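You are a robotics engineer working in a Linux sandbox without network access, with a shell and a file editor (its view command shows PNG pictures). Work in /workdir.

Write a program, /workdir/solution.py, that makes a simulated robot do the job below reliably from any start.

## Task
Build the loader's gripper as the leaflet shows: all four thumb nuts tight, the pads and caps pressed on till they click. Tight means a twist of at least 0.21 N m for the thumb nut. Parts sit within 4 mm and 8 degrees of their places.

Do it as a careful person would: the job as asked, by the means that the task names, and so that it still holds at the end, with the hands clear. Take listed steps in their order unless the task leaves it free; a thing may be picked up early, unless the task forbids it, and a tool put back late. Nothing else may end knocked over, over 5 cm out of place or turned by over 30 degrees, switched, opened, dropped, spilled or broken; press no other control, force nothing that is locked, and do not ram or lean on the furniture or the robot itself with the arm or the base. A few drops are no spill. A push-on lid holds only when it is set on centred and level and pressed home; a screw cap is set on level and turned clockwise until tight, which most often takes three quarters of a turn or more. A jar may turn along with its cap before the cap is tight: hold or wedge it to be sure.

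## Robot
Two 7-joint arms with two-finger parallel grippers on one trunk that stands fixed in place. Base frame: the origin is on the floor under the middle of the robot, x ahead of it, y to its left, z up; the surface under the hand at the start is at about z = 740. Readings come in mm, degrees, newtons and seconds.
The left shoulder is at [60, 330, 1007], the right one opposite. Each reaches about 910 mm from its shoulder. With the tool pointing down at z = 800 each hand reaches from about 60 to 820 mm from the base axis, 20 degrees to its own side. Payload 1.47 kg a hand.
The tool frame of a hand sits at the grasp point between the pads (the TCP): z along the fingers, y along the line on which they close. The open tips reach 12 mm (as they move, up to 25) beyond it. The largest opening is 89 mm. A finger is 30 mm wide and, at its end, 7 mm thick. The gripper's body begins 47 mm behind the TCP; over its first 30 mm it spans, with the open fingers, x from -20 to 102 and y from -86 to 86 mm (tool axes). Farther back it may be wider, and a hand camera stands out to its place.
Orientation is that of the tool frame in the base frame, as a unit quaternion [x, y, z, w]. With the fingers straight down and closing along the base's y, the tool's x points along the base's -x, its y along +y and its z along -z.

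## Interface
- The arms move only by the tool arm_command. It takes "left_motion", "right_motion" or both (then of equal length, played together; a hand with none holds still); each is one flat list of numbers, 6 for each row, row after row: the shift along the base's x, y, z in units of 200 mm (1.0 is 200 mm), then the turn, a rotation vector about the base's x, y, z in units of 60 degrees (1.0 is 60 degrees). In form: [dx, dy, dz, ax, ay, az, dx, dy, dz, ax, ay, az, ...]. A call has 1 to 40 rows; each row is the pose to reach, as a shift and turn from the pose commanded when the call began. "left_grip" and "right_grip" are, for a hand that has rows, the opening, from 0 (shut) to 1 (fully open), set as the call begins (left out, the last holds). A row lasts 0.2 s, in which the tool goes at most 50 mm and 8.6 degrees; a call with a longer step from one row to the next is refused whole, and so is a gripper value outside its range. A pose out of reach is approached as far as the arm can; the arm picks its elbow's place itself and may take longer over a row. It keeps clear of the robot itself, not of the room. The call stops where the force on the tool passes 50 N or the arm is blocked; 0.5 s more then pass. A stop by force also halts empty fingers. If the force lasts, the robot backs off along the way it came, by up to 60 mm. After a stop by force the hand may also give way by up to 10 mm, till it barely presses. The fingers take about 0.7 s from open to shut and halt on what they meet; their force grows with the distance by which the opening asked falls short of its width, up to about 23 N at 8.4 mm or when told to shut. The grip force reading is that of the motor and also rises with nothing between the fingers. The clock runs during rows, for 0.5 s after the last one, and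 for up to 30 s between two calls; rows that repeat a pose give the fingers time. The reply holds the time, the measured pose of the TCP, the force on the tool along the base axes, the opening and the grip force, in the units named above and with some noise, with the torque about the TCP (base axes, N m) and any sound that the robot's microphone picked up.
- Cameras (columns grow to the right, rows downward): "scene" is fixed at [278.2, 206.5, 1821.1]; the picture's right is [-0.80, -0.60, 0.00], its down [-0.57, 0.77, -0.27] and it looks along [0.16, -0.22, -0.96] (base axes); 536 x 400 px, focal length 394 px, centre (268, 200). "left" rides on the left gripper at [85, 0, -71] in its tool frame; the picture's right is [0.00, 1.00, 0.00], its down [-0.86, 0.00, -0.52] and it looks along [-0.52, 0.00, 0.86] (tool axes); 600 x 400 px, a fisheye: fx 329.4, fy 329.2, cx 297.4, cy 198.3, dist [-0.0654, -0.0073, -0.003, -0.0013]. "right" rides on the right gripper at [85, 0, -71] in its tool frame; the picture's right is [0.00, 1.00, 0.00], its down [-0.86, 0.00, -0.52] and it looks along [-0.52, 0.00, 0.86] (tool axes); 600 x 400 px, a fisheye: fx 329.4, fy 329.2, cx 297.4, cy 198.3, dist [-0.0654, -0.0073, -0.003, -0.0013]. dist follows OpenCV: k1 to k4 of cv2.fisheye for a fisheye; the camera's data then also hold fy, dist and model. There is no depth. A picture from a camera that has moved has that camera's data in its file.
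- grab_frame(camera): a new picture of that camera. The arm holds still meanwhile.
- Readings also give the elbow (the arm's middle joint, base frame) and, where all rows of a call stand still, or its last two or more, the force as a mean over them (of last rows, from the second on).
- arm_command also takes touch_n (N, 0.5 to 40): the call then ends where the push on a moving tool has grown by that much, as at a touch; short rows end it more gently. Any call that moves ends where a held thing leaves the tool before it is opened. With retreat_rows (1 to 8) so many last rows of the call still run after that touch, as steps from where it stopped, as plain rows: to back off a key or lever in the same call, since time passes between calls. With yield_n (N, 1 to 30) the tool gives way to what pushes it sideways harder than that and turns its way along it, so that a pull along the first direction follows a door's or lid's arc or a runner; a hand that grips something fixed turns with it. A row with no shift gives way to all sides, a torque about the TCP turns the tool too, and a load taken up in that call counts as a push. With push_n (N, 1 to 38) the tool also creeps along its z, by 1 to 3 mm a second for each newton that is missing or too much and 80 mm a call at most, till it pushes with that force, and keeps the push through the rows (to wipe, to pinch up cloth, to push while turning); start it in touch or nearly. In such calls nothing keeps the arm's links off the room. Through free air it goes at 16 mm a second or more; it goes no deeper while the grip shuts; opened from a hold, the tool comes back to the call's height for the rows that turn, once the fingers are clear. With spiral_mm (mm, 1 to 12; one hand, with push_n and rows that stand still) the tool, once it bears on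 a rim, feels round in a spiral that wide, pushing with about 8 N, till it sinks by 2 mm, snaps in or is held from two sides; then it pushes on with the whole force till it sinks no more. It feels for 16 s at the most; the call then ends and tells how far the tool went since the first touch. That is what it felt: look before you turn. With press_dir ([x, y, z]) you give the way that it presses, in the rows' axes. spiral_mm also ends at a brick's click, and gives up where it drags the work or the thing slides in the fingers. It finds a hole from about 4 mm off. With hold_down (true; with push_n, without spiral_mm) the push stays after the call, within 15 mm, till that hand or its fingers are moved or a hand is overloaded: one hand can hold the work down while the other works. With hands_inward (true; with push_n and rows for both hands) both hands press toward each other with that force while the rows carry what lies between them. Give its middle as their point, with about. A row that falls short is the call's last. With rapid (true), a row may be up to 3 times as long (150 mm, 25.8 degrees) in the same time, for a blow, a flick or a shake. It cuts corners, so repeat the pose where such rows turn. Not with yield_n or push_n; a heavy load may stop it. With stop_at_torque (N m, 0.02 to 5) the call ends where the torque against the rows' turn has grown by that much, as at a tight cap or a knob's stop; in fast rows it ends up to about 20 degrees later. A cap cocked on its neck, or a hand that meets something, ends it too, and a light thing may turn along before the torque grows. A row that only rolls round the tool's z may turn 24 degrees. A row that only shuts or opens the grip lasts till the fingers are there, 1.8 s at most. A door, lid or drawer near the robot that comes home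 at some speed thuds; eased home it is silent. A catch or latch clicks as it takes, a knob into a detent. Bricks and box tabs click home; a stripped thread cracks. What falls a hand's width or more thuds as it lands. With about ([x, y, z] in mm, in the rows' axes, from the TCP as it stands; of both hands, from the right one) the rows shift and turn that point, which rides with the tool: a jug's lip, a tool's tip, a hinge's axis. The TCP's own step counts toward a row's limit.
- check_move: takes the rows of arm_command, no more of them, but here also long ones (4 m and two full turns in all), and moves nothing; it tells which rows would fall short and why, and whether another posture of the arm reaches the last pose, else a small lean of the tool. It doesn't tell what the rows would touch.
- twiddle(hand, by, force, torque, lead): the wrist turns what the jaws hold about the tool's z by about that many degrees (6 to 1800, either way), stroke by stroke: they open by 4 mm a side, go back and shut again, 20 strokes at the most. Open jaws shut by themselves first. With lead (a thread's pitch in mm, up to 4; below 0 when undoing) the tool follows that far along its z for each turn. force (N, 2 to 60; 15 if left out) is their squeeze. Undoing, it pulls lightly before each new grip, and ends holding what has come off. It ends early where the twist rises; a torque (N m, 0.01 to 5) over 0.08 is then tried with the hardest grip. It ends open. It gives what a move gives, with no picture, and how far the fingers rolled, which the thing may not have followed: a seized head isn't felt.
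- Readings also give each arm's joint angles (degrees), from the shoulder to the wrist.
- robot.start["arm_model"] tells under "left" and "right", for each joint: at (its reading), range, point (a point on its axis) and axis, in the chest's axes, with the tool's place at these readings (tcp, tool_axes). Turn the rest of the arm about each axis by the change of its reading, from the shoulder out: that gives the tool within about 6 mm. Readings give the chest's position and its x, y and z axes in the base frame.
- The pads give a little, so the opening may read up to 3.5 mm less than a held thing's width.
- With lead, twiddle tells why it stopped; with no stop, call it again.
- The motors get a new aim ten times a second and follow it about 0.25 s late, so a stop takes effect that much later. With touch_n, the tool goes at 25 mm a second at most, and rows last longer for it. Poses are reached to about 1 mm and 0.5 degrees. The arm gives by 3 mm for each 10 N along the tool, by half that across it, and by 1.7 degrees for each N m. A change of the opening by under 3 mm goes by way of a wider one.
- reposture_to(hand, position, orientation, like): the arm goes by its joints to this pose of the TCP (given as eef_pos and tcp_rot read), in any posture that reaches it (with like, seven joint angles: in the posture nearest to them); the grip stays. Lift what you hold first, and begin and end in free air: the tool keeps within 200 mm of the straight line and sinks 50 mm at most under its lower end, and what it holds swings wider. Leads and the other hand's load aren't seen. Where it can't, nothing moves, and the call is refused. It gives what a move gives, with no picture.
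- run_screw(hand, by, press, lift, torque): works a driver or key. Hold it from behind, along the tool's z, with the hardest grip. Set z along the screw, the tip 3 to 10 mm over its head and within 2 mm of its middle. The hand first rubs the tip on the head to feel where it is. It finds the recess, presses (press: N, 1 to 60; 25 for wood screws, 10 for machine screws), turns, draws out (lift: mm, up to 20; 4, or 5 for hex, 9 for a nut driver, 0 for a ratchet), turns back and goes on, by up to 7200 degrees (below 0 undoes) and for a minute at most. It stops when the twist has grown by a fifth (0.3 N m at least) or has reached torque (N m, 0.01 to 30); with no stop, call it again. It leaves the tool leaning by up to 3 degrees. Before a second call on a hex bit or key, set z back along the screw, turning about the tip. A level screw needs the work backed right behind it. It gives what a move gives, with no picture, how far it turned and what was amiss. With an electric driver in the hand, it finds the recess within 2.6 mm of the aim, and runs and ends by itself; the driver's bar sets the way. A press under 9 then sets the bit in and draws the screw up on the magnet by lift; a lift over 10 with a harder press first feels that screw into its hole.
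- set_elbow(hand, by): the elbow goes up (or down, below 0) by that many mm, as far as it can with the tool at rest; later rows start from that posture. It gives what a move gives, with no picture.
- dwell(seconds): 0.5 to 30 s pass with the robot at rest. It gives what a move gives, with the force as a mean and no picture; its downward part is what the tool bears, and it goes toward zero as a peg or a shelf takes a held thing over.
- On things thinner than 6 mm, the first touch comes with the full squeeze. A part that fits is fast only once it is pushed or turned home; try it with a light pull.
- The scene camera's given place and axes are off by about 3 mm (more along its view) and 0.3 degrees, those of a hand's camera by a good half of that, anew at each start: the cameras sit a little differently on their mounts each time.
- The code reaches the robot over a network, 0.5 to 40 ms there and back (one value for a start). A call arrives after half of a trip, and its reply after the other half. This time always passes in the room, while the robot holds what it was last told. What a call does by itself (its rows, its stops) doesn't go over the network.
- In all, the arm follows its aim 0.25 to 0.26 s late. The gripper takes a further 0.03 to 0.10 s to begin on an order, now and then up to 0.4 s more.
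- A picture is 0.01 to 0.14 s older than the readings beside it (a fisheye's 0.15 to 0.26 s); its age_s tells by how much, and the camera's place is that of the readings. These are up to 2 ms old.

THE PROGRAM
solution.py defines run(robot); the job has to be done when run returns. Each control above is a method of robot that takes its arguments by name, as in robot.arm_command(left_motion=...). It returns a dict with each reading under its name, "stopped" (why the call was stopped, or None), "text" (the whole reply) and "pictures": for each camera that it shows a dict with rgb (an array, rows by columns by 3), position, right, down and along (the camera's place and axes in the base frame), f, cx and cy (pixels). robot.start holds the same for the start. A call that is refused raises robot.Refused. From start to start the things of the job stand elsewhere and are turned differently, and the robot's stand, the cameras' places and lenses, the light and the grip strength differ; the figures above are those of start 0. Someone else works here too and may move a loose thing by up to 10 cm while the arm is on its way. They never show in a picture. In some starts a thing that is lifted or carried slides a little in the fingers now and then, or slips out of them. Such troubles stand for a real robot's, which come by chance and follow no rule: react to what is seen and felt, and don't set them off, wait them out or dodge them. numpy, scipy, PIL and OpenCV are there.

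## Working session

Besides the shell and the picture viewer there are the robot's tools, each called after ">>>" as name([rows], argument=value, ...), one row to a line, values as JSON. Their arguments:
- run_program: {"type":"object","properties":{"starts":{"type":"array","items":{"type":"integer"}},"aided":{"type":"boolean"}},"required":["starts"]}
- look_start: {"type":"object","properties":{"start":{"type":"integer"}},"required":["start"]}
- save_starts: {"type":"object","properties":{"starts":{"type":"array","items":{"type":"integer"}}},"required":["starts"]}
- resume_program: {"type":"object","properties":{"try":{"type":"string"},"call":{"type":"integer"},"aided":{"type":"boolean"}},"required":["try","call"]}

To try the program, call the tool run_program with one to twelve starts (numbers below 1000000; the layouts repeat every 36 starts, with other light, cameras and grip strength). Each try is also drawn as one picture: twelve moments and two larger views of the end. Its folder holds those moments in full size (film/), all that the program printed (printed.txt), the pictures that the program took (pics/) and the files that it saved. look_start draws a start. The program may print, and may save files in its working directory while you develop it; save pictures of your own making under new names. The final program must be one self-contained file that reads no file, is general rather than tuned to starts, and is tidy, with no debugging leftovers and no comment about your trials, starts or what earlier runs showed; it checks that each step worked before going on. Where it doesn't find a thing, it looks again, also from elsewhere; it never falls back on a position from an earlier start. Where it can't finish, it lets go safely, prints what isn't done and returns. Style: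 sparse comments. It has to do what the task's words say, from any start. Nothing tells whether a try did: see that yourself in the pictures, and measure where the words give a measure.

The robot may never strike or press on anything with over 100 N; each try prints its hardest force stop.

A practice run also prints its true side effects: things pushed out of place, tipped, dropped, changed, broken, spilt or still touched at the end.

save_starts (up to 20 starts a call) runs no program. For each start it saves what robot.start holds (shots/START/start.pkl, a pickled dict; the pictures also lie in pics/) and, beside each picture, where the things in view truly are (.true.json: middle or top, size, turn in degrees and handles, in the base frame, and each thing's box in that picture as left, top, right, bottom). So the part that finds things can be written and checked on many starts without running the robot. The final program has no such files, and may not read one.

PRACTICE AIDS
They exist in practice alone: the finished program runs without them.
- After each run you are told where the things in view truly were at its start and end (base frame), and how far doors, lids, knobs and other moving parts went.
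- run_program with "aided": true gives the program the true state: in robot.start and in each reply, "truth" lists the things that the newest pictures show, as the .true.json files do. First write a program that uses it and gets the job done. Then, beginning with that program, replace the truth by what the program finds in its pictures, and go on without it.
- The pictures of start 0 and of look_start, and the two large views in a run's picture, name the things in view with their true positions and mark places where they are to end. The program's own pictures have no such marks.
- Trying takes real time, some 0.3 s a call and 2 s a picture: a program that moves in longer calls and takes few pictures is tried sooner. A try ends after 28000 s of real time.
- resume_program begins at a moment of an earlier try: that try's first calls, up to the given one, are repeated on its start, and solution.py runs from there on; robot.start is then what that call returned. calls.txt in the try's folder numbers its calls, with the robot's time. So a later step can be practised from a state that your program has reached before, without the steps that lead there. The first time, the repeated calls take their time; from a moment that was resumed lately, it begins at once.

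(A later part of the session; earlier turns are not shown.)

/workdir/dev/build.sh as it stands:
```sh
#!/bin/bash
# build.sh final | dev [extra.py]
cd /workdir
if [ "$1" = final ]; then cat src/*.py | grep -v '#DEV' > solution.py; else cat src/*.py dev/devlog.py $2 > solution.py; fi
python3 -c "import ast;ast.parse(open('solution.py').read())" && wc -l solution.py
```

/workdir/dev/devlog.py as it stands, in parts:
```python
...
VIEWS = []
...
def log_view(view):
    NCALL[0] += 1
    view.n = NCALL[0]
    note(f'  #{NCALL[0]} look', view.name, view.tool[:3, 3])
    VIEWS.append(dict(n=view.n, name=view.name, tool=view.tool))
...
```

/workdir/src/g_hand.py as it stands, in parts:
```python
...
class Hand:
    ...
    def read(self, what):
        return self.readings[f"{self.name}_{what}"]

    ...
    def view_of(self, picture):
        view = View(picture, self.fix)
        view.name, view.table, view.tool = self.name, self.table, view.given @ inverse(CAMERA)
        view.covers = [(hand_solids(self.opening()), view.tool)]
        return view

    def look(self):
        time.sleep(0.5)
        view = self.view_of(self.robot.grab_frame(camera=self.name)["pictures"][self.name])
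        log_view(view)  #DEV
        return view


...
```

```bash
cd /workdir && cat src/i_job.py dev/devlog.py dev/x1.py dev/resume.sh dev/common.py dev/plantest.py
```

```text
# ---------------------------------------------------------------- the job

PITCH, TWIST = 1.25, 0.3
Step = namedtuple("Step", "kind seat tops proud", defaults=[0.0])


class Job(Mover):
    def survey(self):
        pictures = self.robot.start["pictures"]
        views = [hand.view_of(pictures[hand.name]) for hand in self.hands]
        scene = View(pictures["scene"], np.zeros(6))
        scene.table = table_colour(scene)
        self.bench = bench = Bench(views + [scene])
        note('base', bench.base[:3, 3], heading(bench.base[:, 0]))  #DEV
        for hand in self.hands:
            x, y, _ = apply(bench.base, [-15 - 35 * hand.side, 0, 0])
            for yaw in (45, 135, 225, 315):
                self.travel(hand, aimed(x, y, TABLE + 150, yaw + heading(hand.outward(np.r_[x, y, 0]))))
                views.append(hand.look())
        bench.base, fixes = calibrate(views, bench.base)
        note('base', bench.base[:3, 3], heading(bench.base[:, 0]))  #DEV
        for hand in self.hands:
            hand.fix = fixes[hand.name]
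        bench.find_leaflet(views + [scene])
        for i, view in enumerate(views):
            bench.study(view, bench.base[:3, 3], 600 if i < 2 else 320, 2.0)
        self.search(bench.missing)

    def search(self, wanted):
        """Look the table over, place by place, for as long as something is wanted."""
        bench = self.bench
        spots = [(s * X, Y, yaw) for X, Y, yaw in ((330, 0, 90), (150, -150, 150), (350, 120, 30), (380, -120, 0), (120, 60, 200))
                 for s in SIDES]
        for X, Y, yaw in spots:
            if not wanted():
                return
            note('search', wanted())  #DEV
            hand = self.hands[X > 0]
            x, y, _ = apply(bench.base, [X, Y, 0])
            poses = [aimed(x, y, 980, -hand.side * yaw + more, 12) for more in (0, 30, -30, 60)]
            T = next((T for T in poses if hand.joints(hand.leaned(T), margin=8) is not None), None)
            if T is not None:
                self.travel(hand, T)
                bench.study(hand.look(), T[:3, 3], 450, 2.0)

    def choose(self, kind, seat):
        """A part of this kind and a grip: one that takes it to its seat if there is any, else one that brings it nearer."""
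        parts = [p for p in self.bench.loose if p.kind == kind]
        if not parts:
            raise Trouble(f"no {kind} is in sight")
        finishers, options = self.finishers(parts[0], seat), []
        for part in parts:
            for hand in self.hands:
                for grip in self.grips(hand, part):
                    G = inverse(part.T) @ grip.tool
                    cost = min((c for c, h, M in finishers if h is hand and np.allclose(M, G, atol=0.1)), default=30)
                    options.append((grip.cost + cost + 0.5 * hand.parked, part, grip, cost < 30))
        if not options:
            options = [(grip.cost, part, grip, False) for part in parts for hand in self.hands
                       for grip in self.grips(hand, part, range(5, 46, 5))]
        if not options:
            raise Trouble(f"the {kind} can't be gripped where it lies")
        _, part, grip, direct = min(options, key=lambda option: option[0])
        note('choose', kind, part.T[:3, 3], grip.hand.name, direct, grip.cost, grip.opening, 'tilt', 180 - tilt_of(grip.tool))  #DEV
        return part, grip, None if direct else finishers

    def pick(self, part, grip):
        hand, bench = grip.hand, self.bench
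        G = inverse(part.T) @ grip.tool
        if abs(hand.opening() - grip.opening) > 2:
            hand.grip(grip.opening)
        self.travel(hand, raised(grip.tool, 62 - part.kit.tips))
        before = part.T
        view = hand.look()
        shown = bench.study(view, part.centre(), 190, 1.2)
        show(view, [part.thing()] + bench.things(part), 'pre')  #DEV
        note('pre', part.kind, part.T[:3, 3], part.T[:3, 3] - before[:3, 3], heading(part.T[:, 0]))  #DEV
        if part not in shown:
            raise Trouble(f"the {part.kind} isn't where it was")
        T = part.T @ G
        if self.cost(hand, T, grip.opening, bench.things(part), 1.0) == np.inf:
            raise Trouble(f"the {part.kind} needs another grip")
        hand.line(hand.leaned(raised(T, 46 - part.kit.tips), 1))
        if hand.line(T, step=5, touch_n=4)["stopped"]:
            raise Trouble(f"the fingers met something beside the {part.kind}")
        hand.grip(0)
        if not grip.width - 5 < hand.opening() < grip.width + 1.5:
            hand.grip(grip.opening)
            raise Trouble(f"the fingers missed the {part.kind}")
        view = hand.look()
        part.T, support = fit([view], part.solids, part.T, part.play(1.5, 2), bench.things(part))
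        hand.load, hand.hold, hand.width = part, inverse(view.tool) @ part.T, hand.opening()
        note('gripped', part.kind, part.T[:3, 3], heading(part.T[:, 0]), view.tool[:2, 0])  #DEV
        show(view, [part.thing()], 'grip')  #DEV
        note('hold', hand.hold[:3, 3], inverse(G)[:3, 3], turn_vector(hand.hold[:3, :3] @ G[:3, :3]), support)  #DEV
        bench.loose.remove(part)

    def in_hand(self, hand):
        """Look at the held part; gives the picture and where the part is."""
        part, view = hand.load, hand.look()
        T0 = view.tool @ hand.hold
        pivot = apply(view.tool, [0, 0, 15])
        T, support = fit([view], part.solids, T0, (0.5, 0.5, 0.1, 0.2, 0.2, 0.5 * bool(part.kit.period)), (), axes=view.tool[:3, :3], pivot=pivot)
        F, s2 = fit([view], part.solids, T0, (3, 0.5, 3, 0.5, 5, 0.5 * bool(part.kit.period)), (), axes=view.tool[:3, :3], pivot=pivot)  #DEV
        for M, s in ((T, support), (F, s2)): note('in hand', (inverse(view.tool) @ M)[:3, 3] - hand.hold[:3, 3], turn_vector((inverse(view.tool) @ M)[:3, :3] @ hand.hold[:3, :3].T), s)  #DEV
        show(view, [(part.solids, T)] + self.bench.built(), 'hand')  #DEV
        return view, T

    def foot(self, hand):
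        return (hand.tool() @ hand.hold)[2, 3]

    def sink(self, hand, marks, to, touch):
        """Lower the held part till it bears or its foot is at `to`, slowly near the marked heights."""
        z, rows = (hand.aim @ hand.hold)[2, 3], []
        start = z
        while z > to + 0.01 and len(rows) < 40:
            z -= min(z - to, np.clip(min(abs(z - mark) for mark in marks) - 2.5, 1, 3))
            rows.append([0, 0, z - start, 0, 0, 0])
        return hand.rows(rows, touch_n=touch)

    def insert(self, hand, step):
        """Bring the held part over its pins and slide it down them."""
        part, bench = hand.load, self.bench
        cost, S = self.seating(hand, part, hand.hold, step.seat())
        twist = inverse(step.seat()) @ S
        tops = [TABLE + top for top in step.tops]
        self.travel(hand, raised(S, tops[0] + 20 - S[2, 3]) @ inverse(hand.hold))
        view, T = self.in_hand(hand)
        hand.hold = inverse(view.tool) @ T
        if step.kind in ("toggle link", "jaw pad"):
            bench.refit_levers(view, [(part.solids, T)])
            S = step.seat() @ twist
        hand.snapped = False
        above = raised(S, tops[0] + 5 - S[2, 3])
        hand.line(hand.leaned(above @ inverse(hand.hold), 3, above[:3, 3]), step=4)
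        z, last = S[2, 3] + step.proud, np.inf
        for _ in range(7):
            self.sink(hand, tops + [z], z - 6, 8)
            now = self.foot(hand)
            note('SEAT', part.kind, now - S[2, 3])  #DEV
            if now < z + 1.2:
                part.T = S
                return
            if now > last - 1:
                hand.rows(np.zeros((3, 6)), push_n=12, spiral_mm=3)
            last = now
        raise Trouble(f"the {part.kind} doesn't go onto its pins")

    def let_go(self, hand, spare=4):
        part, hand.load = hand.load, None
        if hand.opening() < hand.width + spare:
            hand.grip(hand.width + 2 * spare)
        hand.line(hand.leaned(raised(hand.aim, 40)), step=15)
        return part

    def set_down(self, hand, finishers=()):
        part = hand.load
        S = self.clearing(hand, part, hand.hold, finishers)
        note('clearing', S[:3, 3], heading(S[:, 0]))  #DEV
        self.travel(hand, raised(S, 55) @ inverse(hand.hold))
        view, T = self.in_hand(hand)
        hand.hold = inverse(view.tool) @ T
        hand.line(raised(S, 12) @ inverse(hand.hold), step=8)
        self.sink(hand, [TABLE], TABLE - 5, 2.5)
        note('SET', self.foot(hand) - TABLE)  #DEV
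        part.T, part.seen_from = S, np.inf
        self.bench.loose.append(self.let_go(hand, 6))

    def tighten(self, hand):
        part, hand.load = hand.load, None
        for _ in range(5):
            reply = hand.call("twiddle", None, hand=hand.name, by=1200, lead=PITCH, torque=TWIST)
            if reply["stopped"]:
                break
        hand.load = part

    def press(self, hand):
        z = hand.load.T[2, 3]
        for force in (12, 18, 25):
            if not hand.snapped:
                hand.by(-UP * (self.foot(hand) - z + 0.3 * force - 1), step=0.7, touch_n=force)
                note('PRESS', self.foot(hand) - z, hand.snapped)  #DEV

    def verify(self, hand, part):
        view = hand.look()
        T, support = fit([view], part.solids, part.T, part.play(0.7, 2), self.bench.things(part))
        show(view, [(part.solids, T)] + self.bench.built(part), 'done')  #DEV
        note('done', part.kind, (inverse(self.bench.base) @ T)[:3, 3], heading((inverse(self.bench.base) @ T)[:, 0]), support)  #DEV
        part.T = T
        self.bench.fitted.append(part)

    def attempt(self, step):
        """One go at a step; False if the part was only brought nearer."""
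        part, grip, finishers = self.choose(step.kind, step.seat())
        hand = grip.hand
        self.pick(part, grip)
        if finishers is not None:
            self.set_down(hand, finishers)
            return False
        self.insert(hand, step)
        if step.kind == "thumb nut":
            self.tighten(hand)
        if step.kind in ("port cap", "jaw pad"):
            self.press(hand)
            hand.by(UP * (part.T[2, 3] - self.foot(hand)))
        self.verify(hand, self.let_go(hand))
        return True

    def mount(self, step):
        for _ in range(8):
            try:
                for hand in self.hands:
                    if hand.load:
                        self.set_down(hand)
                self.search(lambda: not any(p.kind == step.kind for p in self.bench.loose))
                if self.attempt(step):
                    return
            except Dropped as trouble:
                note('DROPPED', trouble)  #DEV
                hand = next(h for h in self.hands if h.load)
                hand.load, p = None, hand.aim[:3, 3]
                hand.grip(80)
                for yaw in (-60, 60):
                    self.travel(hand, aimed(p[0], p[1], 900, yaw + 180 + heading(hand.outward(p))))
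                    view = hand.look()
                    self.bench.study(view, p, 300, 1.5)
                    show(view, self.bench.things(), 'drop')  #DEV
            except Trouble as trouble:
                note('TROUBLE', trouble)  #DEV
        raise Trouble(f"the {step.kind} isn't fitted")

    def placed(self, kind, near):
        """The pose of the fitted part of this kind that is nearest to a point of the fixture."""
        near = apply(self.bench.base, near)
        return min((p.T for p in self.bench.fitted if p.kind == kind), key=lambda T: apart(T[:3, 3], near))

    def steps(self):
        def at(x, y, z, yaw=0.0):
            return lambda: self.bench.base @ flat(x, y, z, yaw)

        def on(kind, side, x, y, z):
            return lambda: self.placed(kind, [0, side * POST_Y, 0]) @ flat(x, y, z)

        def link(side):
            a, b = on("air cylinder", side, 67, side * 13, 22)()[:3, 3], on("finger lever", side, -32, 0, 12)()[:3, 3]
            note('pins', apart(a, b))  #DEV
            return flat(*(a + b) / 2, heading(b - a))

        return [
            Step("slide rail", at(DOWEL_X, 0, PLATE, 90), [DOWEL_TOP]),
            Step("air cylinder", at(STUD_X, 0, PLATE), [STUD_TOP]),
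            *(Step("thumb nut", at(STUD_X, s * STUD_Y, 44), [STUD_TOP], 7.8) for s in SIDES),
            *(Step("flanged bush", at(0, s * POST_Y, PLATE), [POST_TOP]) for s in SIDES),
            *(Step("finger lever", at(0, s * POST_Y, 42, -s * 4.95), [POST_TOP, 54]) for s in SIDES),
            *(Step("toggle link", lambda s=s: link(s), [71.4, 69.5]) for s in SIDES),
            *(Step("spacer sleeve", at(0, s * POST_Y, 54), [POST_TOP]) for s in SIDES),
            Step("cover plate", at(-14, 0, 72), [POST_TOP]),
            *(Step("thumb nut", at(0, s * POST_Y, 82), [POST_TOP], 8.8) for s in SIDES),
            *(Step("port cap", on("air cylinder", s, s * 22, 0, 32), [73.2], 5) for s in SIDES),
            *(Step("jaw pad", on("finger lever", s, 150, 0, 12), [65.5], 5) for s in SIDES),
        ]


import pickle, os
LOG = open('log.txt', 'w')
VIEWS = []
T0 = time.time()
NCALL = [0]
def note(*a):
    print(*[np.round(x, 2).tolist() if isinstance(x, np.ndarray) else (round(x, 2) if isinstance(x, float) else x) for x in a], file=LOG, flush=True)
def log_call(hand, control, arguments, reply):
    NCALL[0] += 1
    h = hand.name
    a = {k: (np.round(np.array(v[-6:]) * [200, 200, 200, 60, 60, 60], 1).tolist(), len(v) // 6) if k.endswith('motion') else (round(v, 2) if isinstance(v, float) else v) for k, v in arguments.items() if k not in ('like', 'orientation', 'position', 'hand')}
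    extra = {k: v for k, v in reply.items() if not (k.startswith(('left_', 'right_', 'chest')) or k in ('t', 'text', 'pictures', 'stopped', 'truth') or 'joints allow' in k or k.startswith('stopped'))}
    note(f'  #{NCALL[0]} t={reply.get("t")}', h[0], control[:4], a, '->', reply.get(h + '_eef_pos'), 'F', reply.get(h + '_contact_force'), 'M', reply.get(h + '_torque'), 'w', reply.get(h + '_gripper_width'), 'j3/7', [reply[h + '_joint angles'][i] for i in (2, 6)] if h + '_joint angles' in reply else '', (reply.get('stopped') or '').replace('the force on the tool changed by as much as was asked', 'TOUCH')[:200], extra or '')
def log_view(view):
    NCALL[0] += 1
    view.n = NCALL[0]
    note(f'  #{NCALL[0]} look', view.name, view.tool[:3, 3])
    VIEWS.append(dict(n=view.n, name=view.name, tool=view.tool))
def show(view, things, tag):
    s = 2
    im = cv2.resize((255 * (view.rgb / 255.) ** .8).astype(np.uint8), None, fx=s, fy=s, interpolation=cv2.INTER_CUBIC)
    for k, (solids, T) in enumerate(things):
        P, t = view.edges(solids, T, [x for j, x in enumerate(things) if j != k])
        for p in (view.project(apply(T, P)) + .5) * s - .5: cv2.circle(im, (int(p[0] * 16), int(p[1] * 16)), 9, (0, 255, 0) if k == 0 else (255, 0, 255), -1, cv2.LINE_AA, 4)
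    cv2.imwrite(f'dbg_{getattr(view, "n", 0):03d}_{tag.replace(" ", "_")}.jpg', im[:, :, ::-1])

def checkpoint(job, tag):
    state = dict(base=job.bench.base, leaflet=job.bench.leaflet,
        loose=[{k: v for k, v in vars(p).items() if k not in ('solids', 'kit')} for p in job.bench.loose],
        fitted=[{k: v for k, v in vars(p).items() if k not in ('solids', 'kit')} for p in job.bench.fitted],
        hands=[{k: ({a: b for a, b in vars(v).items() if a not in ('solids', 'kit')} if isinstance(v, Part) else v) for k, v in vars(h).items() if k not in ('robot', 'readings')} for h in job.hands],
        readings={k: v for k, v in job.readings.items() if k not in ('pictures', 'truth')}, n=NCALL[0], tag=tag)
    os.makedirs('state', exist_ok=True)
    pickle.dump(state, open(f'state/{NCALL[0]:04d}.pkl', 'wb'))
    note('==', NCALL[0], tag); note('real', time.time() - T0, time.process_time())
def restore(robot, state):
    def part(d):
        p = Part(d['kind'], d['T']); vars(p).update(d); return p
    job = Job.__new__(Job); job.robot, job.readings = robot, dict(state['readings'])
    job.bench = b = Bench.__new__(Bench); b.base, b.leaflet = state['base'], state['leaflet']
    b.loose, b.fitted = [part(d) for d in state['loose']], [part(d) for d in state['fitted']]
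    job.hands = []
    for d in state['hands']:
        h = Hand.__new__(Hand); vars(h).update(d); h.robot, h.readings = robot, job.readings
        if h.load: h.load = part(h.load)
        job.hands.append(h)
    NCALL[0] = state['n']
    return job


def go(job):
    try:
        for step in job.steps()[len(job.bench.fitted):]:
            checkpoint(job, step.kind)
            job.mount(step)
    except Trouble as trouble:
        print('not done:', trouble)
    checkpoint(job, 'end')
    for h in job.hands:
        if not h.parked: job.park(h)

def run(robot):
    job = Job(robot)
    job.survey()
    go(job)
#!/bin/bash
# resume.sh run call extra.py : extra.py defines go(job)
cd /workdir
d=$(ls -d runs/$1*); f=$d/state/$(printf %04d $2).pkl
{ cat $3; echo; echo "import base64"; echo "STATE = pickle.loads(base64.b64decode('$(base64 -w0 $f)'))"; echo "def run(robot):"; echo "    go(restore(robot, STATE))"; } > /tmp/extra.py
dev/build.sh dev /tmp/extra.py; echo $d
import pickle,sys,json,glob,os
for _f in sorted(glob.glob('/workdir/src/[a-z]_*.py')): exec(compile(open(_f).read(),_f,'exec'))
from sheet import sheet
def load(s): return pickle.load(open(f'/workdir/shots/{s}/start.pkl','rb'))
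def loadpic(path):
    p=json.load(open(path[:-4]+'.json')); p['rgb']=cv2.imread(path)[:,:,::-1].copy(); return p
def truthpose(t):
    c=t['centre']; n=t['name']; T=flat(c[0],c[1],TABLE,t['yaw'])
    if n=='slide rail': T=T@flat(0,0,0,90)
    if n=='air cylinder': T=T@flat(-21,0)
    if n=='finger lever': T=T@flat(-59.5,0)
    return T
def truths(s,cam=None):
    seen={}
    for f in glob.glob(f'/workdir/shots/{s}/pics/*{cam or ""}.true.json'):
        for t in json.load(open(f))['things']:
            if cam is None or 'box' in t: seen[(t['name'],tuple(t['centre']))]=t
    return list(seen.values())
def draw(v,things,s=2,box=None,col=(0,255,0)):
    im=cv2.resize(v.rgb,None,fx=s,fy=s,interpolation=cv2.INTER_CUBIC); A=[]
    for solids,T in things:
        P,t=v.edges(solids,T); uv=v.project(apply(T,P)); A.append(uv)
        for p in (uv+0.5)*s-0.5: cv2.circle(im,(int(p[0]*16),int(p[1]*16)),10,col,-1,cv2.LINE_AA,4)
    if box:
        uv=np.vstack(A); a=np.maximum(((uv.min(0)-box)*s).astype(int),0); b=((uv.max(0)+box)*s).astype(int); im=im[a[1]:b[1],a[0]:b[0]]
    return im

QUIET=[True]
def note(*a):
    if not QUIET[0]: print(*[np.round(x,2).tolist() if isinstance(x,np.ndarray) else (round(x,2) if isinstance(x,float) else x) for x in a])
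def show(*a): pass
def views_of(d):
    out=[]
    for c in ('left','right','scene'):
        v=View(d['pictures'][c],np.zeros(6)); v.name=c; v.table=table_colour(v)
        if c!='scene': v.covers=[(hand_solids(88.5),v.given@inverse(CAMERA))]
        out.append(v)
    return out
import re,ast
def run_views(run):
    """call number -> View, plus the log lines"""
    d=glob.glob(f'/workdir/runs/{run}*')[0]; lines=open(d+'/log.txt').read().split('\n')
    pics=[f for f in sorted(glob.glob(d+'/pics/*.png'),key=lambda f:int(os.path.basename(f).split('_')[0])) if not os.path.basename(f).startswith('000')]
    fix={}; out={}; w={'l':88.5,'r':88.5}; k=0
    for l in lines:
        if l.startswith('calibrated'):
            x=np.array(ast.literal_eval(l[l.index('['):l.index(']')+1])); fix={'left':x[3:9],'right':x[9:15]}
    for l in lines:
        m=re.match(r'\s+#(\d+) t=\S+ (\w) .* w ([\d.]+) ',l)
        if m: w[m[2]]=float(m[3])
        m=re.match(r'\s+#(\d+) look (\w+)',l)
        if m:
            out[int(m[1])]=(pics[k],m[2],w[m[2][0]]); k+=1
    class Lazy(dict):
        def __missing__(s,n):
            f,name,op=out[n]; v=View(loadpic(f),fix.get(name,np.zeros(6))); v.name=name; v.n=n; v.tool=v.given@inverse(CAMERA); v.covers=[(hand_solids(op),v.tool)]
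            v.table=table_colour(View(loadpic(d+f'/pics/000_{name}.png'),np.zeros(6))); s[n]=v; return v
    V=Lazy(); V.all=sorted(out); V.dir=d
    return V,lines
from common import *
import time as tm
class R:
    def __init__(s,d): s.start=d
def seats(F):
    return [("slide rail",F@flat(DOWEL_X,0,PLATE,90)),("air cylinder",F@flat(STUD_X,0,PLATE))]+[x for s in SIDES for x in [("thumb nut",F@flat(STUD_X,s*STUD_Y,44))]]+[("flanged bush",F@flat(0,s*POST_Y,PLATE)) for s in SIDES]+[("finger lever",F@flat(0,s*POST_Y,42,-s*4.95)) for s in SIDES]+[("toggle link",F@flat(-50,s*25.9,54,s*35.5)) for s in SIDES]+[("spacer sleeve",F@flat(0,s*POST_Y,54)) for s in SIDES]+[("cover plate",F@flat(-14,0,72))]+[("thumb nut",F@flat(0,s*POST_Y,82)) for s in SIDES]+[("port cap",F@flat(-135+s*22,0,64)) for s in SIDES]+[("jaw pad",F@flat(149.4,s*23,54)) for s in SIDES]
for s in map(int,sys.argv[1:]):
    d=load(s); J=Job(R(d)); f=f'/tmp/bench{s}.pkl'
    if not os.path.exists(f):
        V=views_of(d); B=Bench(V)
        for v in V: B.study(v,B.base[:3,3],600,2.0)
        pickle.dump((B.base,B.leaflet,[(p.kind,p.T) for p in B.loose]),open(f,'wb'))
    B=J.bench=Bench.__new__(Bench); B.base,B.leaflet,L=pickle.load(open(f,'rb')); B.loose=[Part(*x) for x in L]; B.fitted=[]
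    out=[]; t0=tm.time()
    for k,S in seats(B.base):
        p=None
        try:
            for i in range(3):
                p,g,fin=J.choose(k,S)
                if fin is None: break
                T=J.clearing(g.hand,p,inverse(g.tool)@p.T,fin); out.append(f'{k}:{g.hand.name[0]}{180-tilt_of(g.tool):.0f}deg {p.T[:2,3].round()}->{T[:2,3].round()}'); p.T=T
            c=J.seating(g.hand,p,inverse(g.tool)@p.T,S)[0]
            if g.cost>6 or c>6: out.append(f'{k} cost {g.cost:.0f}/{c:.0f}')
        except Trouble as t: out.append(str(t).upper())
        if p is None: p=next((q for q in B.loose if q.kind==k),None)
        if p: B.loose.remove(p)
        B.fitted.append(Part(k,S))
    print(s,B.base[:2,3].round(),f'{tm.time()-t0:.0f}s',out,flush=True)
```

```bash
cd /workdir && ls runs runs/012* v | head -80; cat dev/sheet.py; sed -n 1,60p runs/012*/log.txt | cut -c1-220
```

```text
runs:
002_start1
003_start0
004_start0
005_start0
006_start0
007_start0
008_start0
009_start0
010_start0
011_start0
012_start0

runs/012_start0:
calls.txt
dbg_022_pre.jpg
dbg_026_grip.jpg
dbg_030_hand.jpg
dbg_035_done.jpg
dbg_040_pre.jpg
dbg_044_grip.jpg
dbg_048_hand.jpg
dbg_053_done.jpg
dbg_057_pre.jpg
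dbg_061_grip.jpg
dbg_065_hand.jpg
dbg_073_done.jpg
dbg_076_pre.jpg
dbg_080_grip.jpg
dbg_084_hand.jpg
dbg_092_done.jpg
dbg_096_pre.jpg
dbg_100_grip.jpg
dbg_103_hand.jpg
dbg_108_done.jpg
dbg_112_pre.jpg
dbg_116_grip.jpg
dbg_119_hand.jpg
dbg_124_done.jpg
dbg_128_pre.jpg
dbg_132_grip.jpg
dbg_135_hand.jpg
dbg_140_done.jpg
dbg_144_pre.jpg
dbg_148_grip.jpg
dbg_151_hand.jpg
dbg_159_done.jpg
dbg_162_pre.jpg
dbg_166_grip.jpg
dbg_170_hand.jpg
dbg_175_done.jpg
dbg_179_pre.jpg
dbg_183_grip.jpg
dbg_187_hand.jpg
dbg_192_done.jpg
dbg_197_pre.jpg
dbg_201_grip.jpg
dbg_204_hand.jpg
dbg_209_done.jpg
dbg_213_pre.jpg
dbg_217_grip.jpg
dbg_220_hand.jpg
dbg_225_done.jpg
dbg_228_pre.jpg
dbg_232_grip.jpg
dbg_235_hand.jpg
dbg_242_done.jpg
dbg_245_pre.jpg
dbg_249_grip.jpg
dbg_252_hand.jpg
dbg_260_done.jpg
dbg_263_pre.jpg
dbg_267_grip.jpg
dbg_270_hand.jpg
dbg_278_done.jpg
dbg_281_pre.jpg
dbg_283_pre.jpg
dbg_287_grip.jpg
dbg_290_hand.jpg
dbg_296_done.jpg
import numpy as np, cv2
def sheet(ims,cols,path,labels=None,gamma=0.8):
    ims=[np.ascontiguousarray((255*(i/255.)**gamma).astype(np.uint8)) for i in ims]
    H=max(i.shape[0] for i in ims);W=max(i.shape[1] for i in ims)
    ims=[cv2.copyMakeBorder(i,0,H-i.shape[0],0,W-i.shape[1],0) for i in ims]
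    if labels:
        for i,l in zip(ims,labels): cv2.putText(i,str(l),(4,14),0,0.5,(255,255,0),1,cv2.LINE_AA)
    while len(ims)%cols: ims.append(ims[0]*0)
    cv2.imwrite(path,np.vstack([np.hstack(ims[r:r+cols]) for r in range(0,len(ims),cols)])[:,:,::-1])
base [574.7, -24.73, 740.0] -89.82
  #1 t=7.3 r repo {} -> [290.4, -359.9, 1060.4] F [0.5, -0.2, -0.3] M [-0.04, 0.0, -0.01] w 88.4 j3/7 [-0.2, -7.0]  
  #2 t=8.9 l repo {} -> [575.0, 25.2, 889.8] F [0.0, -0.4, -0.3] M [-0.03, -0.01, -0.03] w 88.8 j3/7 [-1.0, -135.5]  
  #3 look left [574.13, 25.68, 889.66]
  #4 t=12.1 l repo {} -> [574.5, 25.2, 889.8] F [-0.5, 0.0, -0.1] M [0.0, -0.01, 0.02] w 88.8 j3/7 [0.4, -44.8]  
  #5 look left [574.51, 25.09, 890.13]
  #6 t=15.2 l repo {} -> [574.2, 25.1, 889.9] F [-0.1, -0.2, -0.1] M [0.0, 0.0, 0.01] w 88.8 j3/7 [-1.3, 44.5]  
  #7 look left [574.22, 25.29, 890.04]
  #8 t=18.3 l repo {} -> [574.2, 25.2, 889.7] F [0.4, 0.1, 0.4] M [0.02, 0.02, 0.0] w 88.8 j3/7 [-2.6, 134.1]  
  #9 look left [574.16, 25.45, 889.94]
  #10 t=22.5 l repo {} -> [290.1, 359.4, 1059.9] F [0.4, 1.0, -0.6] M [-0.01, 0.0, 0.01] w 88.8 j3/7 [-0.1, -7.2]  
  #11 t=26.2 r repo {} -> [574.3, -44.5, 890.0] F [-0.3, -0.9, 0.3] M [0.02, -0.03, 0.0] w 88.4 j3/7 [-0.2, 134.7]  
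  #12 look right [574.11, -44.84, 889.54]
  #13 t=29.3 r repo {} -> [574.6, -44.9, 889.9] F [0.2, 0.6, 0.3] M [-0.04, -0.02, -0.01] w 88.4 j3/7 [0.5, 45.2]  
  #14 look right [574.79, -45.08, 889.45]
  #15 t=32.4 r repo {} -> [574.7, -44.8, 889.8] F [0.5, -0.2, 0.0] M [-0.03, 0.01, 0.0] w 88.4 j3/7 [1.9, -44.3]  
  #16 look right [574.8, -44.74, 889.55]
  #17 t=35.6 r repo {} -> [575.3, -44.9, 890.0] F [-0.4, 0.7, 0.0] M [0.02, 0.0, 0.04] w 88.4 j3/7 [-0.7, -135.4]  
  #18 look right [574.92, -45.06, 889.69]
calibrated [0.16, -0.23, -0.2, 0.26, 0.26, -1.18, -0.19, -0.06, 0.06, -0.19, 0.2, 0.85, 0.04, 0.1, 0.01] 0.41
base [574.86, -24.96, 740.0] -90.02
new cover plate [585.24, -366.66, 740.0] 11.17 0.89 0.98
new jaw pad [715.28, -71.63, 740.0] 0.0 0.86 0.99
new jaw pad [690.16, -134.9, 740.0] 0.0 0.7 1.0
new port cap [516.46, 241.39, 740.0] 0.0 0.71 0.9
new port cap [460.9, -23.32, 740.0] 0.0 0.7 0.77
new toggle link [465.72, -236.16, 740.0] 22.19 0.91 0.87
new toggle link [445.04, -377.02, 740.0] 161.22 0.81 0.86
new spacer sleeve [479.0, -304.81, 740.0] 0.0 0.96 0.98
new flanged bush [355.27, 385.87, 740.0] 0.0 0.85 0.74
new flanged bush [457.11, 324.45, 740.0] 0.0 0.84 0.75
new finger lever [368.28, -90.08, 740.0] -79.19 0.97 0.89
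new finger lever [407.14, 173.98, 740.0] -108.55 0.93 0.69
new slide rail [726.96, 183.08, 740.0] 3.69 0.84 0.88
new thumb nut [663.39, -403.67, 740.0] 0.0 0.76 0.97
new thumb nut [425.87, -315.24, 740.0] 0.0 0.75 0.94
new thumb nut [694.77, -282.14, 740.0] 0.0 0.74 0.96
new thumb nut [707.89, -349.74, 740.0] 0.0 0.74 0.94
new spacer sleeve [688.45, -217.44, 740.0] 0.0 0.94 0.91
new air cylinder [656.15, 309.16, 740.0] 20.25 0.78 0.78
== 18 slide rail
  #19 t=52.1 l arm_ {'left_grip': 0.38, 'left_motion': ([0.0, 0.0, 0.0, 0.0, 0.0, 0.0], 1)} -> [290.1, 359.5, 1060.0] F [-1.1, 0.4, 0.2] M [0.03, 0.05, -0.03] w 33.9 j3/7 [-0.1, -7.1]  
  #20 t=55.5 r repo {} -> [289.3, -359.8, 1059.3] F [0.0, -0.5, -0.7] M [0.03, 0.03, 0.01] w 88.4 j3/7 [-0.2, -7.1]  
  #21 t=59.5 l repo {} -> [726.8, 182.3, 827.7] F [-0.3, -0.1, -0.1] M [0.03, -0.02, 0.0] w 33.9 j3/7 [-0.4, -164.0]  
  #22 look left [726.77, 182.97, 827.74]
pre slide rail [727.15, 183.48, 740.0] [0.06, 0.36, 0.0] 3.36
  #23 t=61.7 l arm_ {'left_motion': ([0.1, 0.4, -16.0, 0.0, 0.0, -0.1], 1)} -> [726.3, 183.6, 812.2] F [-0.4, -0.1, 0.2] M [0.0, -0.02, -0.02] w 33.9 j3/7 [-0.1, -164.0]  
  #24 t=64.0 l arm_ {'touch_n': 4, 'left_motion': ([0.0, 0.0, -44.2, 0.0, 0.0, 0.0], 9)} -> [727.6, 183.3, 767.2] F [0.2, -0.8, -0.1] M [0.03, 0.0, -0.02] w 33.9 j3/7 [0.3, -163.8]  
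  #25 t=65.2 l arm_ {'left_grip': 0.0, 'left_motion': ([0.0, 0.0, 0.0, 0.0, 0.0, 0.0], 1)} -> [727.5, 183.3, 767.0] F [0.4, 0.1, 0.8] M [0.0, 0.01, -0.01] w 17.8 j3/7 [0.3, -163.8]  
  #26 look left [727.52, 183.84, 767.3]
hold [-0.12, 0.08, 27.3] [0.0, 0.0, 27.1] [0.17, -0.0, 0.11] 0.78
  #27 t=68.1 l arm_ {'left_motion': ([0.0, 0.0, 119.2, 0.0, 0.0, 0.0], 4)} -> [727.6, 182.4, 886.1] F [0.5, 0.8, 0.3] M [-0.02, 0.01, 0.01] w 17.8 j3/7 [1.5, -163.4]  
  #28 t=72.8 l repo {} -> [575.4, -99.0, 886.4] F [-0.4, 0.3, -0.3] M [-0.02, 0.01, 0.0] w 17.8 j3/7 [-0.6, 39.8]  
  #29 t=73.8 l arm_ {'left_motion': ([0.0, 0.0, -60.0, 0.0, 0.0, 0.0], 2)} -> [574.6, -97.9, 827.5] F [0.0, 0.5, 0.4] M [-0.02, 0.01, 0.03] w 17.8 j3/7 [-0.5, 39.7]  
  #30 look left [574.47, -97.37, 827.2]
in hand [-0.15, 0.02, 0.0] [-0.0, -0.02, -0.01] 0.92
in hand [-0.28, 0.02, 0.15] [-0.02, -0.2, -0.01] 0.93
  #31 t=75.8 l arm_ {'left_motion': ([0.1, 0.0, -15.0, 0.0, -0.0, -0.0], 4)} -> [575.3, -98.9, 811.8] F [0.4, -0.8, 0.2] M [0.0, -0.02, 0.01] w 17.8 j3/7 [-0.5, 39.8]  
  #32 t=79.7 l arm_ {'touch_n': 8, 'left_motion': ([0.0, 0.0, -18.0, 0.0, 0.0, 0.0], 16)} -> [574.3, -99.8, 798.9] F [0.1, 0.8, 1.9] M [-0.01, 0.03, 0.01] w 17.8 j3/7 [-0.4, 39.9] stopped in row 16 (left hand): the force
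SEAT slide rail -0.4
```

View /workdir/start0/pics/000_scene.png

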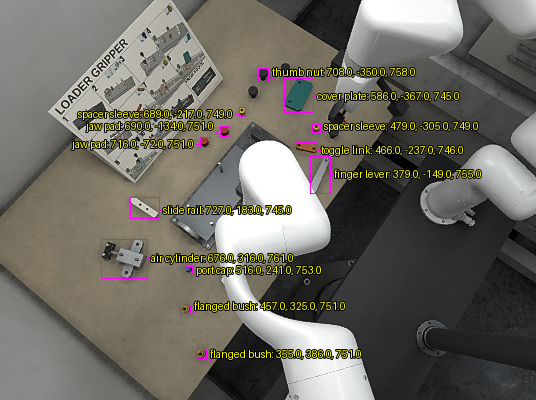

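```bash
cd /workdir && python3 - <<'E'
import re
s=open('src/g_hand.py').read()
s=s.replace('''        view = self.view_of(self.robot.grab_frame(camera=self.name)["pictures"][self.name])
        log_view(view)  #DEV
''','''        reply = self.robot.grab_frame(camera=self.name)
        view = self.view_of(reply["pictures"][self.name])
        log_view(view, reply)  #DEV
''')
open('src/g_hand.py','w').write(s)
s=open('dev/devlog.py').read()
s=s.replace('def log_view(view):','def log_view(view, reply):').replace("    VIEWS.append(dict(n=view.n, name=view.name, tool=view.tool))","    VIEWS.append(dict(n=view.n, name=view.name, tool=view.tool, truth=reply.get('truth')))\n    pickle.dump(VIEWS, open('views.pkl', 'wb'))")
open('dev/devlog.py','w').write(s)
E
dev/build.sh dev dev/x1.py
```

```text
1331 solution.py
```

>>> run_program(starts=[2,4,5,6], aided=true)

```text
start 2: the program ran to its end; ended at 1487 s after 541 calls; force stops 0; side effects: none; picture: runs/013_start2/film.png
truly, at the start (base frame, mm): air cylinder middle [529.0, 396.0, 761.0], turned 100.0 degrees; slide rail middle [530.0, -177.0, 745.0], turned 5.0 degrees; flanged bush middle [728.0, 176.0, 751.0], turned 162.0 degrees; finger lever middle [404.0, 124.0, 755.0], turned -88.0 degrees; toggle link middle [760.0, -70.0, 746.0], turned -177.0 degrees; spacer sleeve middle [618.0, -467.0, 749.0], turned -159.0 degrees; flanged bush middle [676.0, 342.0, 751.0], turned 124.0 degrees; finger lever middle [468.0, -191.0, 755.0], turned -102.0 degrees; toggle link middle [550.0, -306.0, 746.0], turned -103.0 degrees; spacer sleeve middle [438.0, -354.0, 749.0], turned -85.0 degrees; cover plate middle [715.0, -395.0, 745.0], turned 59.0 degrees; jaw pad middle [519.0, 21.0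, 751.0], turned 57.0 degrees; port cap middle [494.0, 250.0, 753.0], turned -142.0 degrees; jaw pad middle [449.0, -437.0, 751.0], turned 51.0 degrees; port cap middle [773.0, 51.0, 753.0], turned 164.0 degrees; thumb nut middle [395.0, -146.0, 758.0], turned 167.0 degrees
truly, at the end (base frame, mm): air cylinder middle [625.0, 90.0, 793.0], turned -90.0 degrees; slide rail middle [626.0, -98.0, 777.0], turned 90.0 degrees; finger lever middle [595.0, -85.0, 797.0], turned -86.0 degrees; toggle link middle [600.0, 25.0, 800.0], turned 57.0 degrees; spacer sleeve middle [661.0, -25.0, 803.0], turned -130.0 degrees; flanged bush middle [589.0, -25.0, 783.0], turned 75.0 degrees; finger lever middle [650.0, -83.0, 797.0], turned -99.0 degrees; toggle link middle [652.0, 26.0, 800.0], turned 126.0 degrees; spacer sleeve middle [589.0, -24.0, 803.0], turned -55.0 degrees; cover plate middle [631.0, -39.0, 822.0], turned -90.0 degrees; jaw pad middle [519.0, 21.0, 751.0], turned 57.0 degrees; port cap middle [494.0, 250.0, 753.0], turned -142.0 degrees; jaw pad middle [449.0, -437.0, 751.0], turned 51.0 degrees; port cap middle [773.0, 51.0, 753.0], turned 164.0 degrees; thumb nut middle [665.0, 110.0, 802.0], turned 170.0 degrees; thumb nut middle [585.0, 110.0, 802.0], turned -161.0 degrees
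not done: the cover plate isn't fitted

start 4: the program ran to its end; ended at 1341 s after 379 calls; force stops 0; side effects: none; picture: runs/013_start4/film.png
truly, at the start (base frame, mm): air cylinder middle [711.0, 305.0, 761.0], turned 78.0 degrees; slide rail middle [531.0, 210.0, 745.0], turned -28.0 degrees; flanged bush middle [426.0, 199.0, 751.0], turned 46.0 degrees; finger lever middle [328.0, 184.0, 755.0], turned -70.0 degrees; toggle link middle [663.0, 0.0, 746.0], turned 167.0 degrees; spacer sleeve middle [415.0, -200.0, 749.0], turned -51.0 degrees; flanged bush middle [566.0, 369.0, 751.0], turned -86.0 degrees; finger lever middle [370.0, -222.0, 755.0], turned -92.0 degrees; toggle link middle [351.0, -26.0, 746.0], turned -174.0 degrees; spacer sleeve middle [436.0, -532.0, 749.0], turned -38.0 degrees; cover plate middle [522.0, -378.0, 745.0], turned 112.0 degrees; jaw pad middle [374.0, -414.0, 751.0], turned -177.0 degrees; port cap middle [505.0, 378.0, 753.0], turned -154.0 degrees; jaw pad middle [688.0, -438.0, 751.0], turned -25.0 degrees; port cap middle [469.0, 315.0, 753.0], turned 132.0 degrees; thumb nut middle [425.0, -484.0, 758.0], turned -80.0 degrees
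truly, at the end (base frame, mm): air cylinder middle [525.0, 39.0, 793.0], turned -90.0 degrees; slide rail middle [526.0, -149.0, 777.0], turned 90.0 degrees; flanged bush middle [489.0, -75.0, 783.0], turned 37.0 degrees; finger lever middle [556.0, -135.0, 797.0], turned -94.0 degrees; toggle link middle [497.0, -25.0, 800.0], turned -127.0 degrees; spacer sleeve middle [489.0, -76.0, 803.0], turned -36.0 degrees; flanged bush middle [561.0, -75.0, 783.0], turned -132.0 degrees; finger lever middle [500.0, -133.0, 797.0], turned -79.0 degrees; toggle link middle [550.0, -26.0, 800.0], turned 126.0 degrees; spacer sleeve middle [562.0, -75.0, 803.0], turned 7.0 degrees; cover plate middle [525.0, -62.0, 817.0], turned -90.0 degrees; jaw pad middle [496.0, -225.0, 793.0], turned 96.0 degrees; port cap middle [525.0, 38.0, 817.0], turned 176.0 degrees; jaw pad middle [549.0, -225.0, 805.0], turned 1.0 degrees; port cap middle [525.0, 82.0, 817.0], turned 163.0 degrees; thumb nut middle [565.0, 60.0, 802.0], turned 164.0 degrees

start 5: the program ran to its end; ended at 895 s after 251 calls; force stops 0; side effects: none; picture: runs/013_start5/film.png
truly, at the start (base frame, mm): air cylinder middle [676.0, 327.0, 761.0], turned 103.0 degrees; slide rail middle [508.0, -17.0, 745.0], turned 45.0 degrees; flanged bush middle [615.0, 174.0, 751.0], turned 7.0 degrees; finger lever middle [436.0, 62.0, 755.0], turned -90.0 degrees; toggle link middle [542.0, 224.0, 746.0], turned 148.0 degrees; spacer sleeve middle [719.0, -260.0, 749.0], turned -33.0 degrees; flanged bush middle [435.0, 211.0, 751.0], turned -118.0 degrees; finger lever middle [471.0, -262.0, 755.0], turned -110.0 degrees; toggle link middle [463.0, -110.0, 746.0], turned -84.0 degrees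; spacer sleeve middle [855.0, -422.0, 749.0], turned -117.0 degrees; cover plate middle [801.0, -265.0, 745.0], turned -1.0 degrees; jaw pad middle [404.0, -115.0, 751.0], turned 14.0 degrees; port cap middle [505.0, 67.0, 753.0], turned -168.0 degrees; jaw pad middle [438.0, -472.0, 751.0], turned 124.0 degrees; port cap middle [468.0, 285.0, 753.0], turned -84.0 degrees; thumb nut middle [623.0, -415.0, 758.0], turned -56.0 degrees
truly, at the end (base frame, mm): air cylinder middle [625.0, 39.0, 793.0], turned -90.0 degrees; slide rail middle [626.0, -149.0, 777.0], turned -90.0 degrees; flanged bush middle [589.0, -75.0, 783.0], turned -82.0 degrees; finger lever middle [595.0, -134.0, 797.0], turned -85.0 degrees; toggle link middle [600.0, -25.0, 800.0], turned -124.0 degrees; spacer sleeve middle [661.0, -75.0, 803.0], turned -108.0 degrees; flanged bush middle [661.0, -75.0, 783.0], turned -148.0 degrees; finger lever middle [656.0, -134.0, 797.0], turned -95.0 degrees; toggle link middle [651.0, -25.0, 800.0], turned -54.0 degrees; spacer sleeve middle [589.0, -75.0, 803.0], turned 165.0 degrees; cover plate middle [801.0, -265.0, 745.0], turned -1.0 degrees; jaw pad middle [404.0, -115.0, 751.0], turned 14.0 degrees; port cap middle [505.0, 67.0, 753.0], turned -168.0 degrees; jaw pad middle [438.0, -472.0, 751.0], turned 124.0 degrees; port cap middle [468.0, 285.0, 753.0], turned -84.0 degrees; thumb nut middle [623.0, -415.0, 758.0], turned -56.0 degrees
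not done: the cover plate isn't fitted

start 6: the program ran to its end; ended at 1388 s after 413 calls; force stops 0; side effects: none; picture: runs/013_start6/film.png
truly, at the start (base frame, mm): air cylinder middle [731.0, 305.0, 761.0], turned 123.0 degrees; slide rail middle [478.0, 41.0, 745.0], turned -169.0 degrees; flanged bush middle [531.0, 447.0, 751.0], turned -93.0 degrees; finger lever middle [463.0, 174.0, 755.0], turned -146.0 degrees; toggle link middle [495.0, -78.0, 746.0], turned -14.0 degrees; spacer sleeve middle [661.0, -307.0, 749.0], turned -134.0 degrees; flanged bush middle [503.0, 298.0, 751.0], turned 124.0 degrees; finger lever middle [426.0, -89.0, 755.0], turned 93.0 degrees; toggle link middle [514.0, -465.0, 746.0], turned -158.0 degrees; spacer sleeve middle [672.0, -258.0, 749.0], turned 48.0 degrees; cover plate middle [817.0, -404.0, 745.0], turned -67.0 degrees; jaw pad middle [775.0, -33.0, 751.0], turned -73.0 degrees; port cap middle [767.0, 147.0, 753.0], turned 137.0 degrees; jaw pad middle [767.0, -248.0, 751.0], turned -154.0 degrees; port cap middle [634.0, 448.0, 753.0], turned 170.0 degrees; thumb nut middle [836.0, -210.0, 758.0], turned 58.0 degrees
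truly, at the end (base frame, mm): air cylinder middle [626.0, 139.0, 793.0], turned -90.0 degrees; slide rail middle [625.0, -49.0, 777.0], turned 90.0 degrees; finger lever middle [655.0, -34.0, 797.0], turned -95.0 degrees; toggle link middle [600.0, 76.0, 800.0], turned 54.0 degrees; flanged bush middle [589.0, 25.0, 783.0], turned 110.0 degrees; finger lever middle [594.0, -33.0, 797.0], turned -86.0 degrees; toggle link middle [651.0, 76.0, 800.0], turned -55.0 degrees; spacer sleeve middle [589.0, 25.0, 803.0], turned 78.0 degrees; cover plate middle [626.0, 39.0, 817.0], turned -90.0 degrees; jaw pad middle [601.0, -123.0, 805.0], turned -158.0 degrees; port cap middle [625.0, 182.0, 817.0], turned -132.0 degrees; jaw pad middle [647.0, -124.0, 805.0], turned -145.0 degrees; port cap middle [626.0, 138.0, 817.0], turned 140.0 degrees; thumb nut middle [589.0, 25.0, 840.0], turned -61.0 degrees; thumb nut middle [585.0, 160.0, 802.0], turned -102.0 degrees; thumb nut middle [665.0, 160.0, 802.0], turned -99.0 degrees
```

```bash
cd /workdir; for s in 2 4 5 6; do echo "--- $s"; grep -E "TROUBLE|DROPPED|clearing|^SET|gone|search" runs/013_start$s/log.txt | cut -c1-150; grep real runs/013_start$s/log.txt | tail -1; ls -la --time-style=full-iso runs/013_start$s/log.txt; done
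```

```text
--- 2
DROPPED the air cylinder slipped out
TROUBLE the flanged bush doesn't go onto its pins
clearing [405.29, -65.56, 740.0] -59.81
SET 2.05
TROUBLE the toggle link doesn't go onto its pins
clearing [465.29, -65.36, 740.0] -89.81
SET 2.07
clearing [465.29, -65.36, 740.0] -59.81
SET 0.34
DROPPED the cover plate slipped out
search True
search True
search True
search True
search True
search True
search True
search True
search True
search True
TROUBLE no cover plate is in sight
search True
search True
search True
search True
search True
search True
search True
search True
search True
search True
TROUBLE no cover plate is in sight
search True
search True
search True
search True
search True
search True
search True
search True
search True
search True
TROUBLE no cover plate is in sight
search True
search True
search True
search True
search True
search True
search True
search True
search True
search True
TROUBLE no cover plate is in sight
search True
search True
search True
search True
search True
search True
search True
search True
search True
search True
TROUBLE no cover plate is in sight
search True
search True
search True
search True
search True
search True
search True
search True
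search True
search True
TROUBLE no cover plate is in sight
search True
search True
search True
search True
search True
search True
search True
search True
search True
search True
TROUBLE no cover plate is in sight
real 1341.3 158.77
-rw-r--r-- 1 agent agent 82448 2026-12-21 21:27:29.282264207 +0000 runs/013_start2/log.txt
--- 4
TROUBLE the jaw pad doesn't go onto its pins
clearing [365.15, -155.12, 740.0] 60.1
SET 0.19
real 1353.56 126.7
-rw-r--r-- 1 agent agent 69143 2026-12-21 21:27:36.050264440 +0000 runs/013_start4/log.txt
--- 5
DROPPED the finger lever slipped out
clearing [705.49, -355.0, 740.0] -89.89
SET 0.14
TROUBLE the cover plate can't be gripped where it lies
TROUBLE the cover plate can't be gripped where it lies
TROUBLE the cover plate can't be gripped where it lies
TROUBLE the cover plate can't be gripped where it lies
TROUBLE the cover plate can't be gripped where it lies
TROUBLE the cover plate can't be gripped where it lies
TROUBLE the cover plate can't be gripped where it lies
TROUBLE the cover plate can't be gripped where it lies
real 834.39 136.96
-rw-r--r-- 1 agent agent 43713 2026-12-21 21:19:05.650246850 +0000 runs/013_start5/log.txt
--- 6
clearing [464.97, 65.43, 740.0] -30.13
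SET 0.18
clearing [703.94, -375.13, 740.0] -90.13
SET 0.4
clearing [674.22, -255.06, 740.0] -90.13
SET 0.25
clearing [705.53, 304.87, 740.0] -90.13
SET -0.36
clearing [464.88, 25.43, 740.0] -60.13
SET -0.01
real 1256.05 180.37
-rw-r--r-- 1 agent agent 71657 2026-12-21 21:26:03.798261261 +0000 runs/013_start6/log.txt
```

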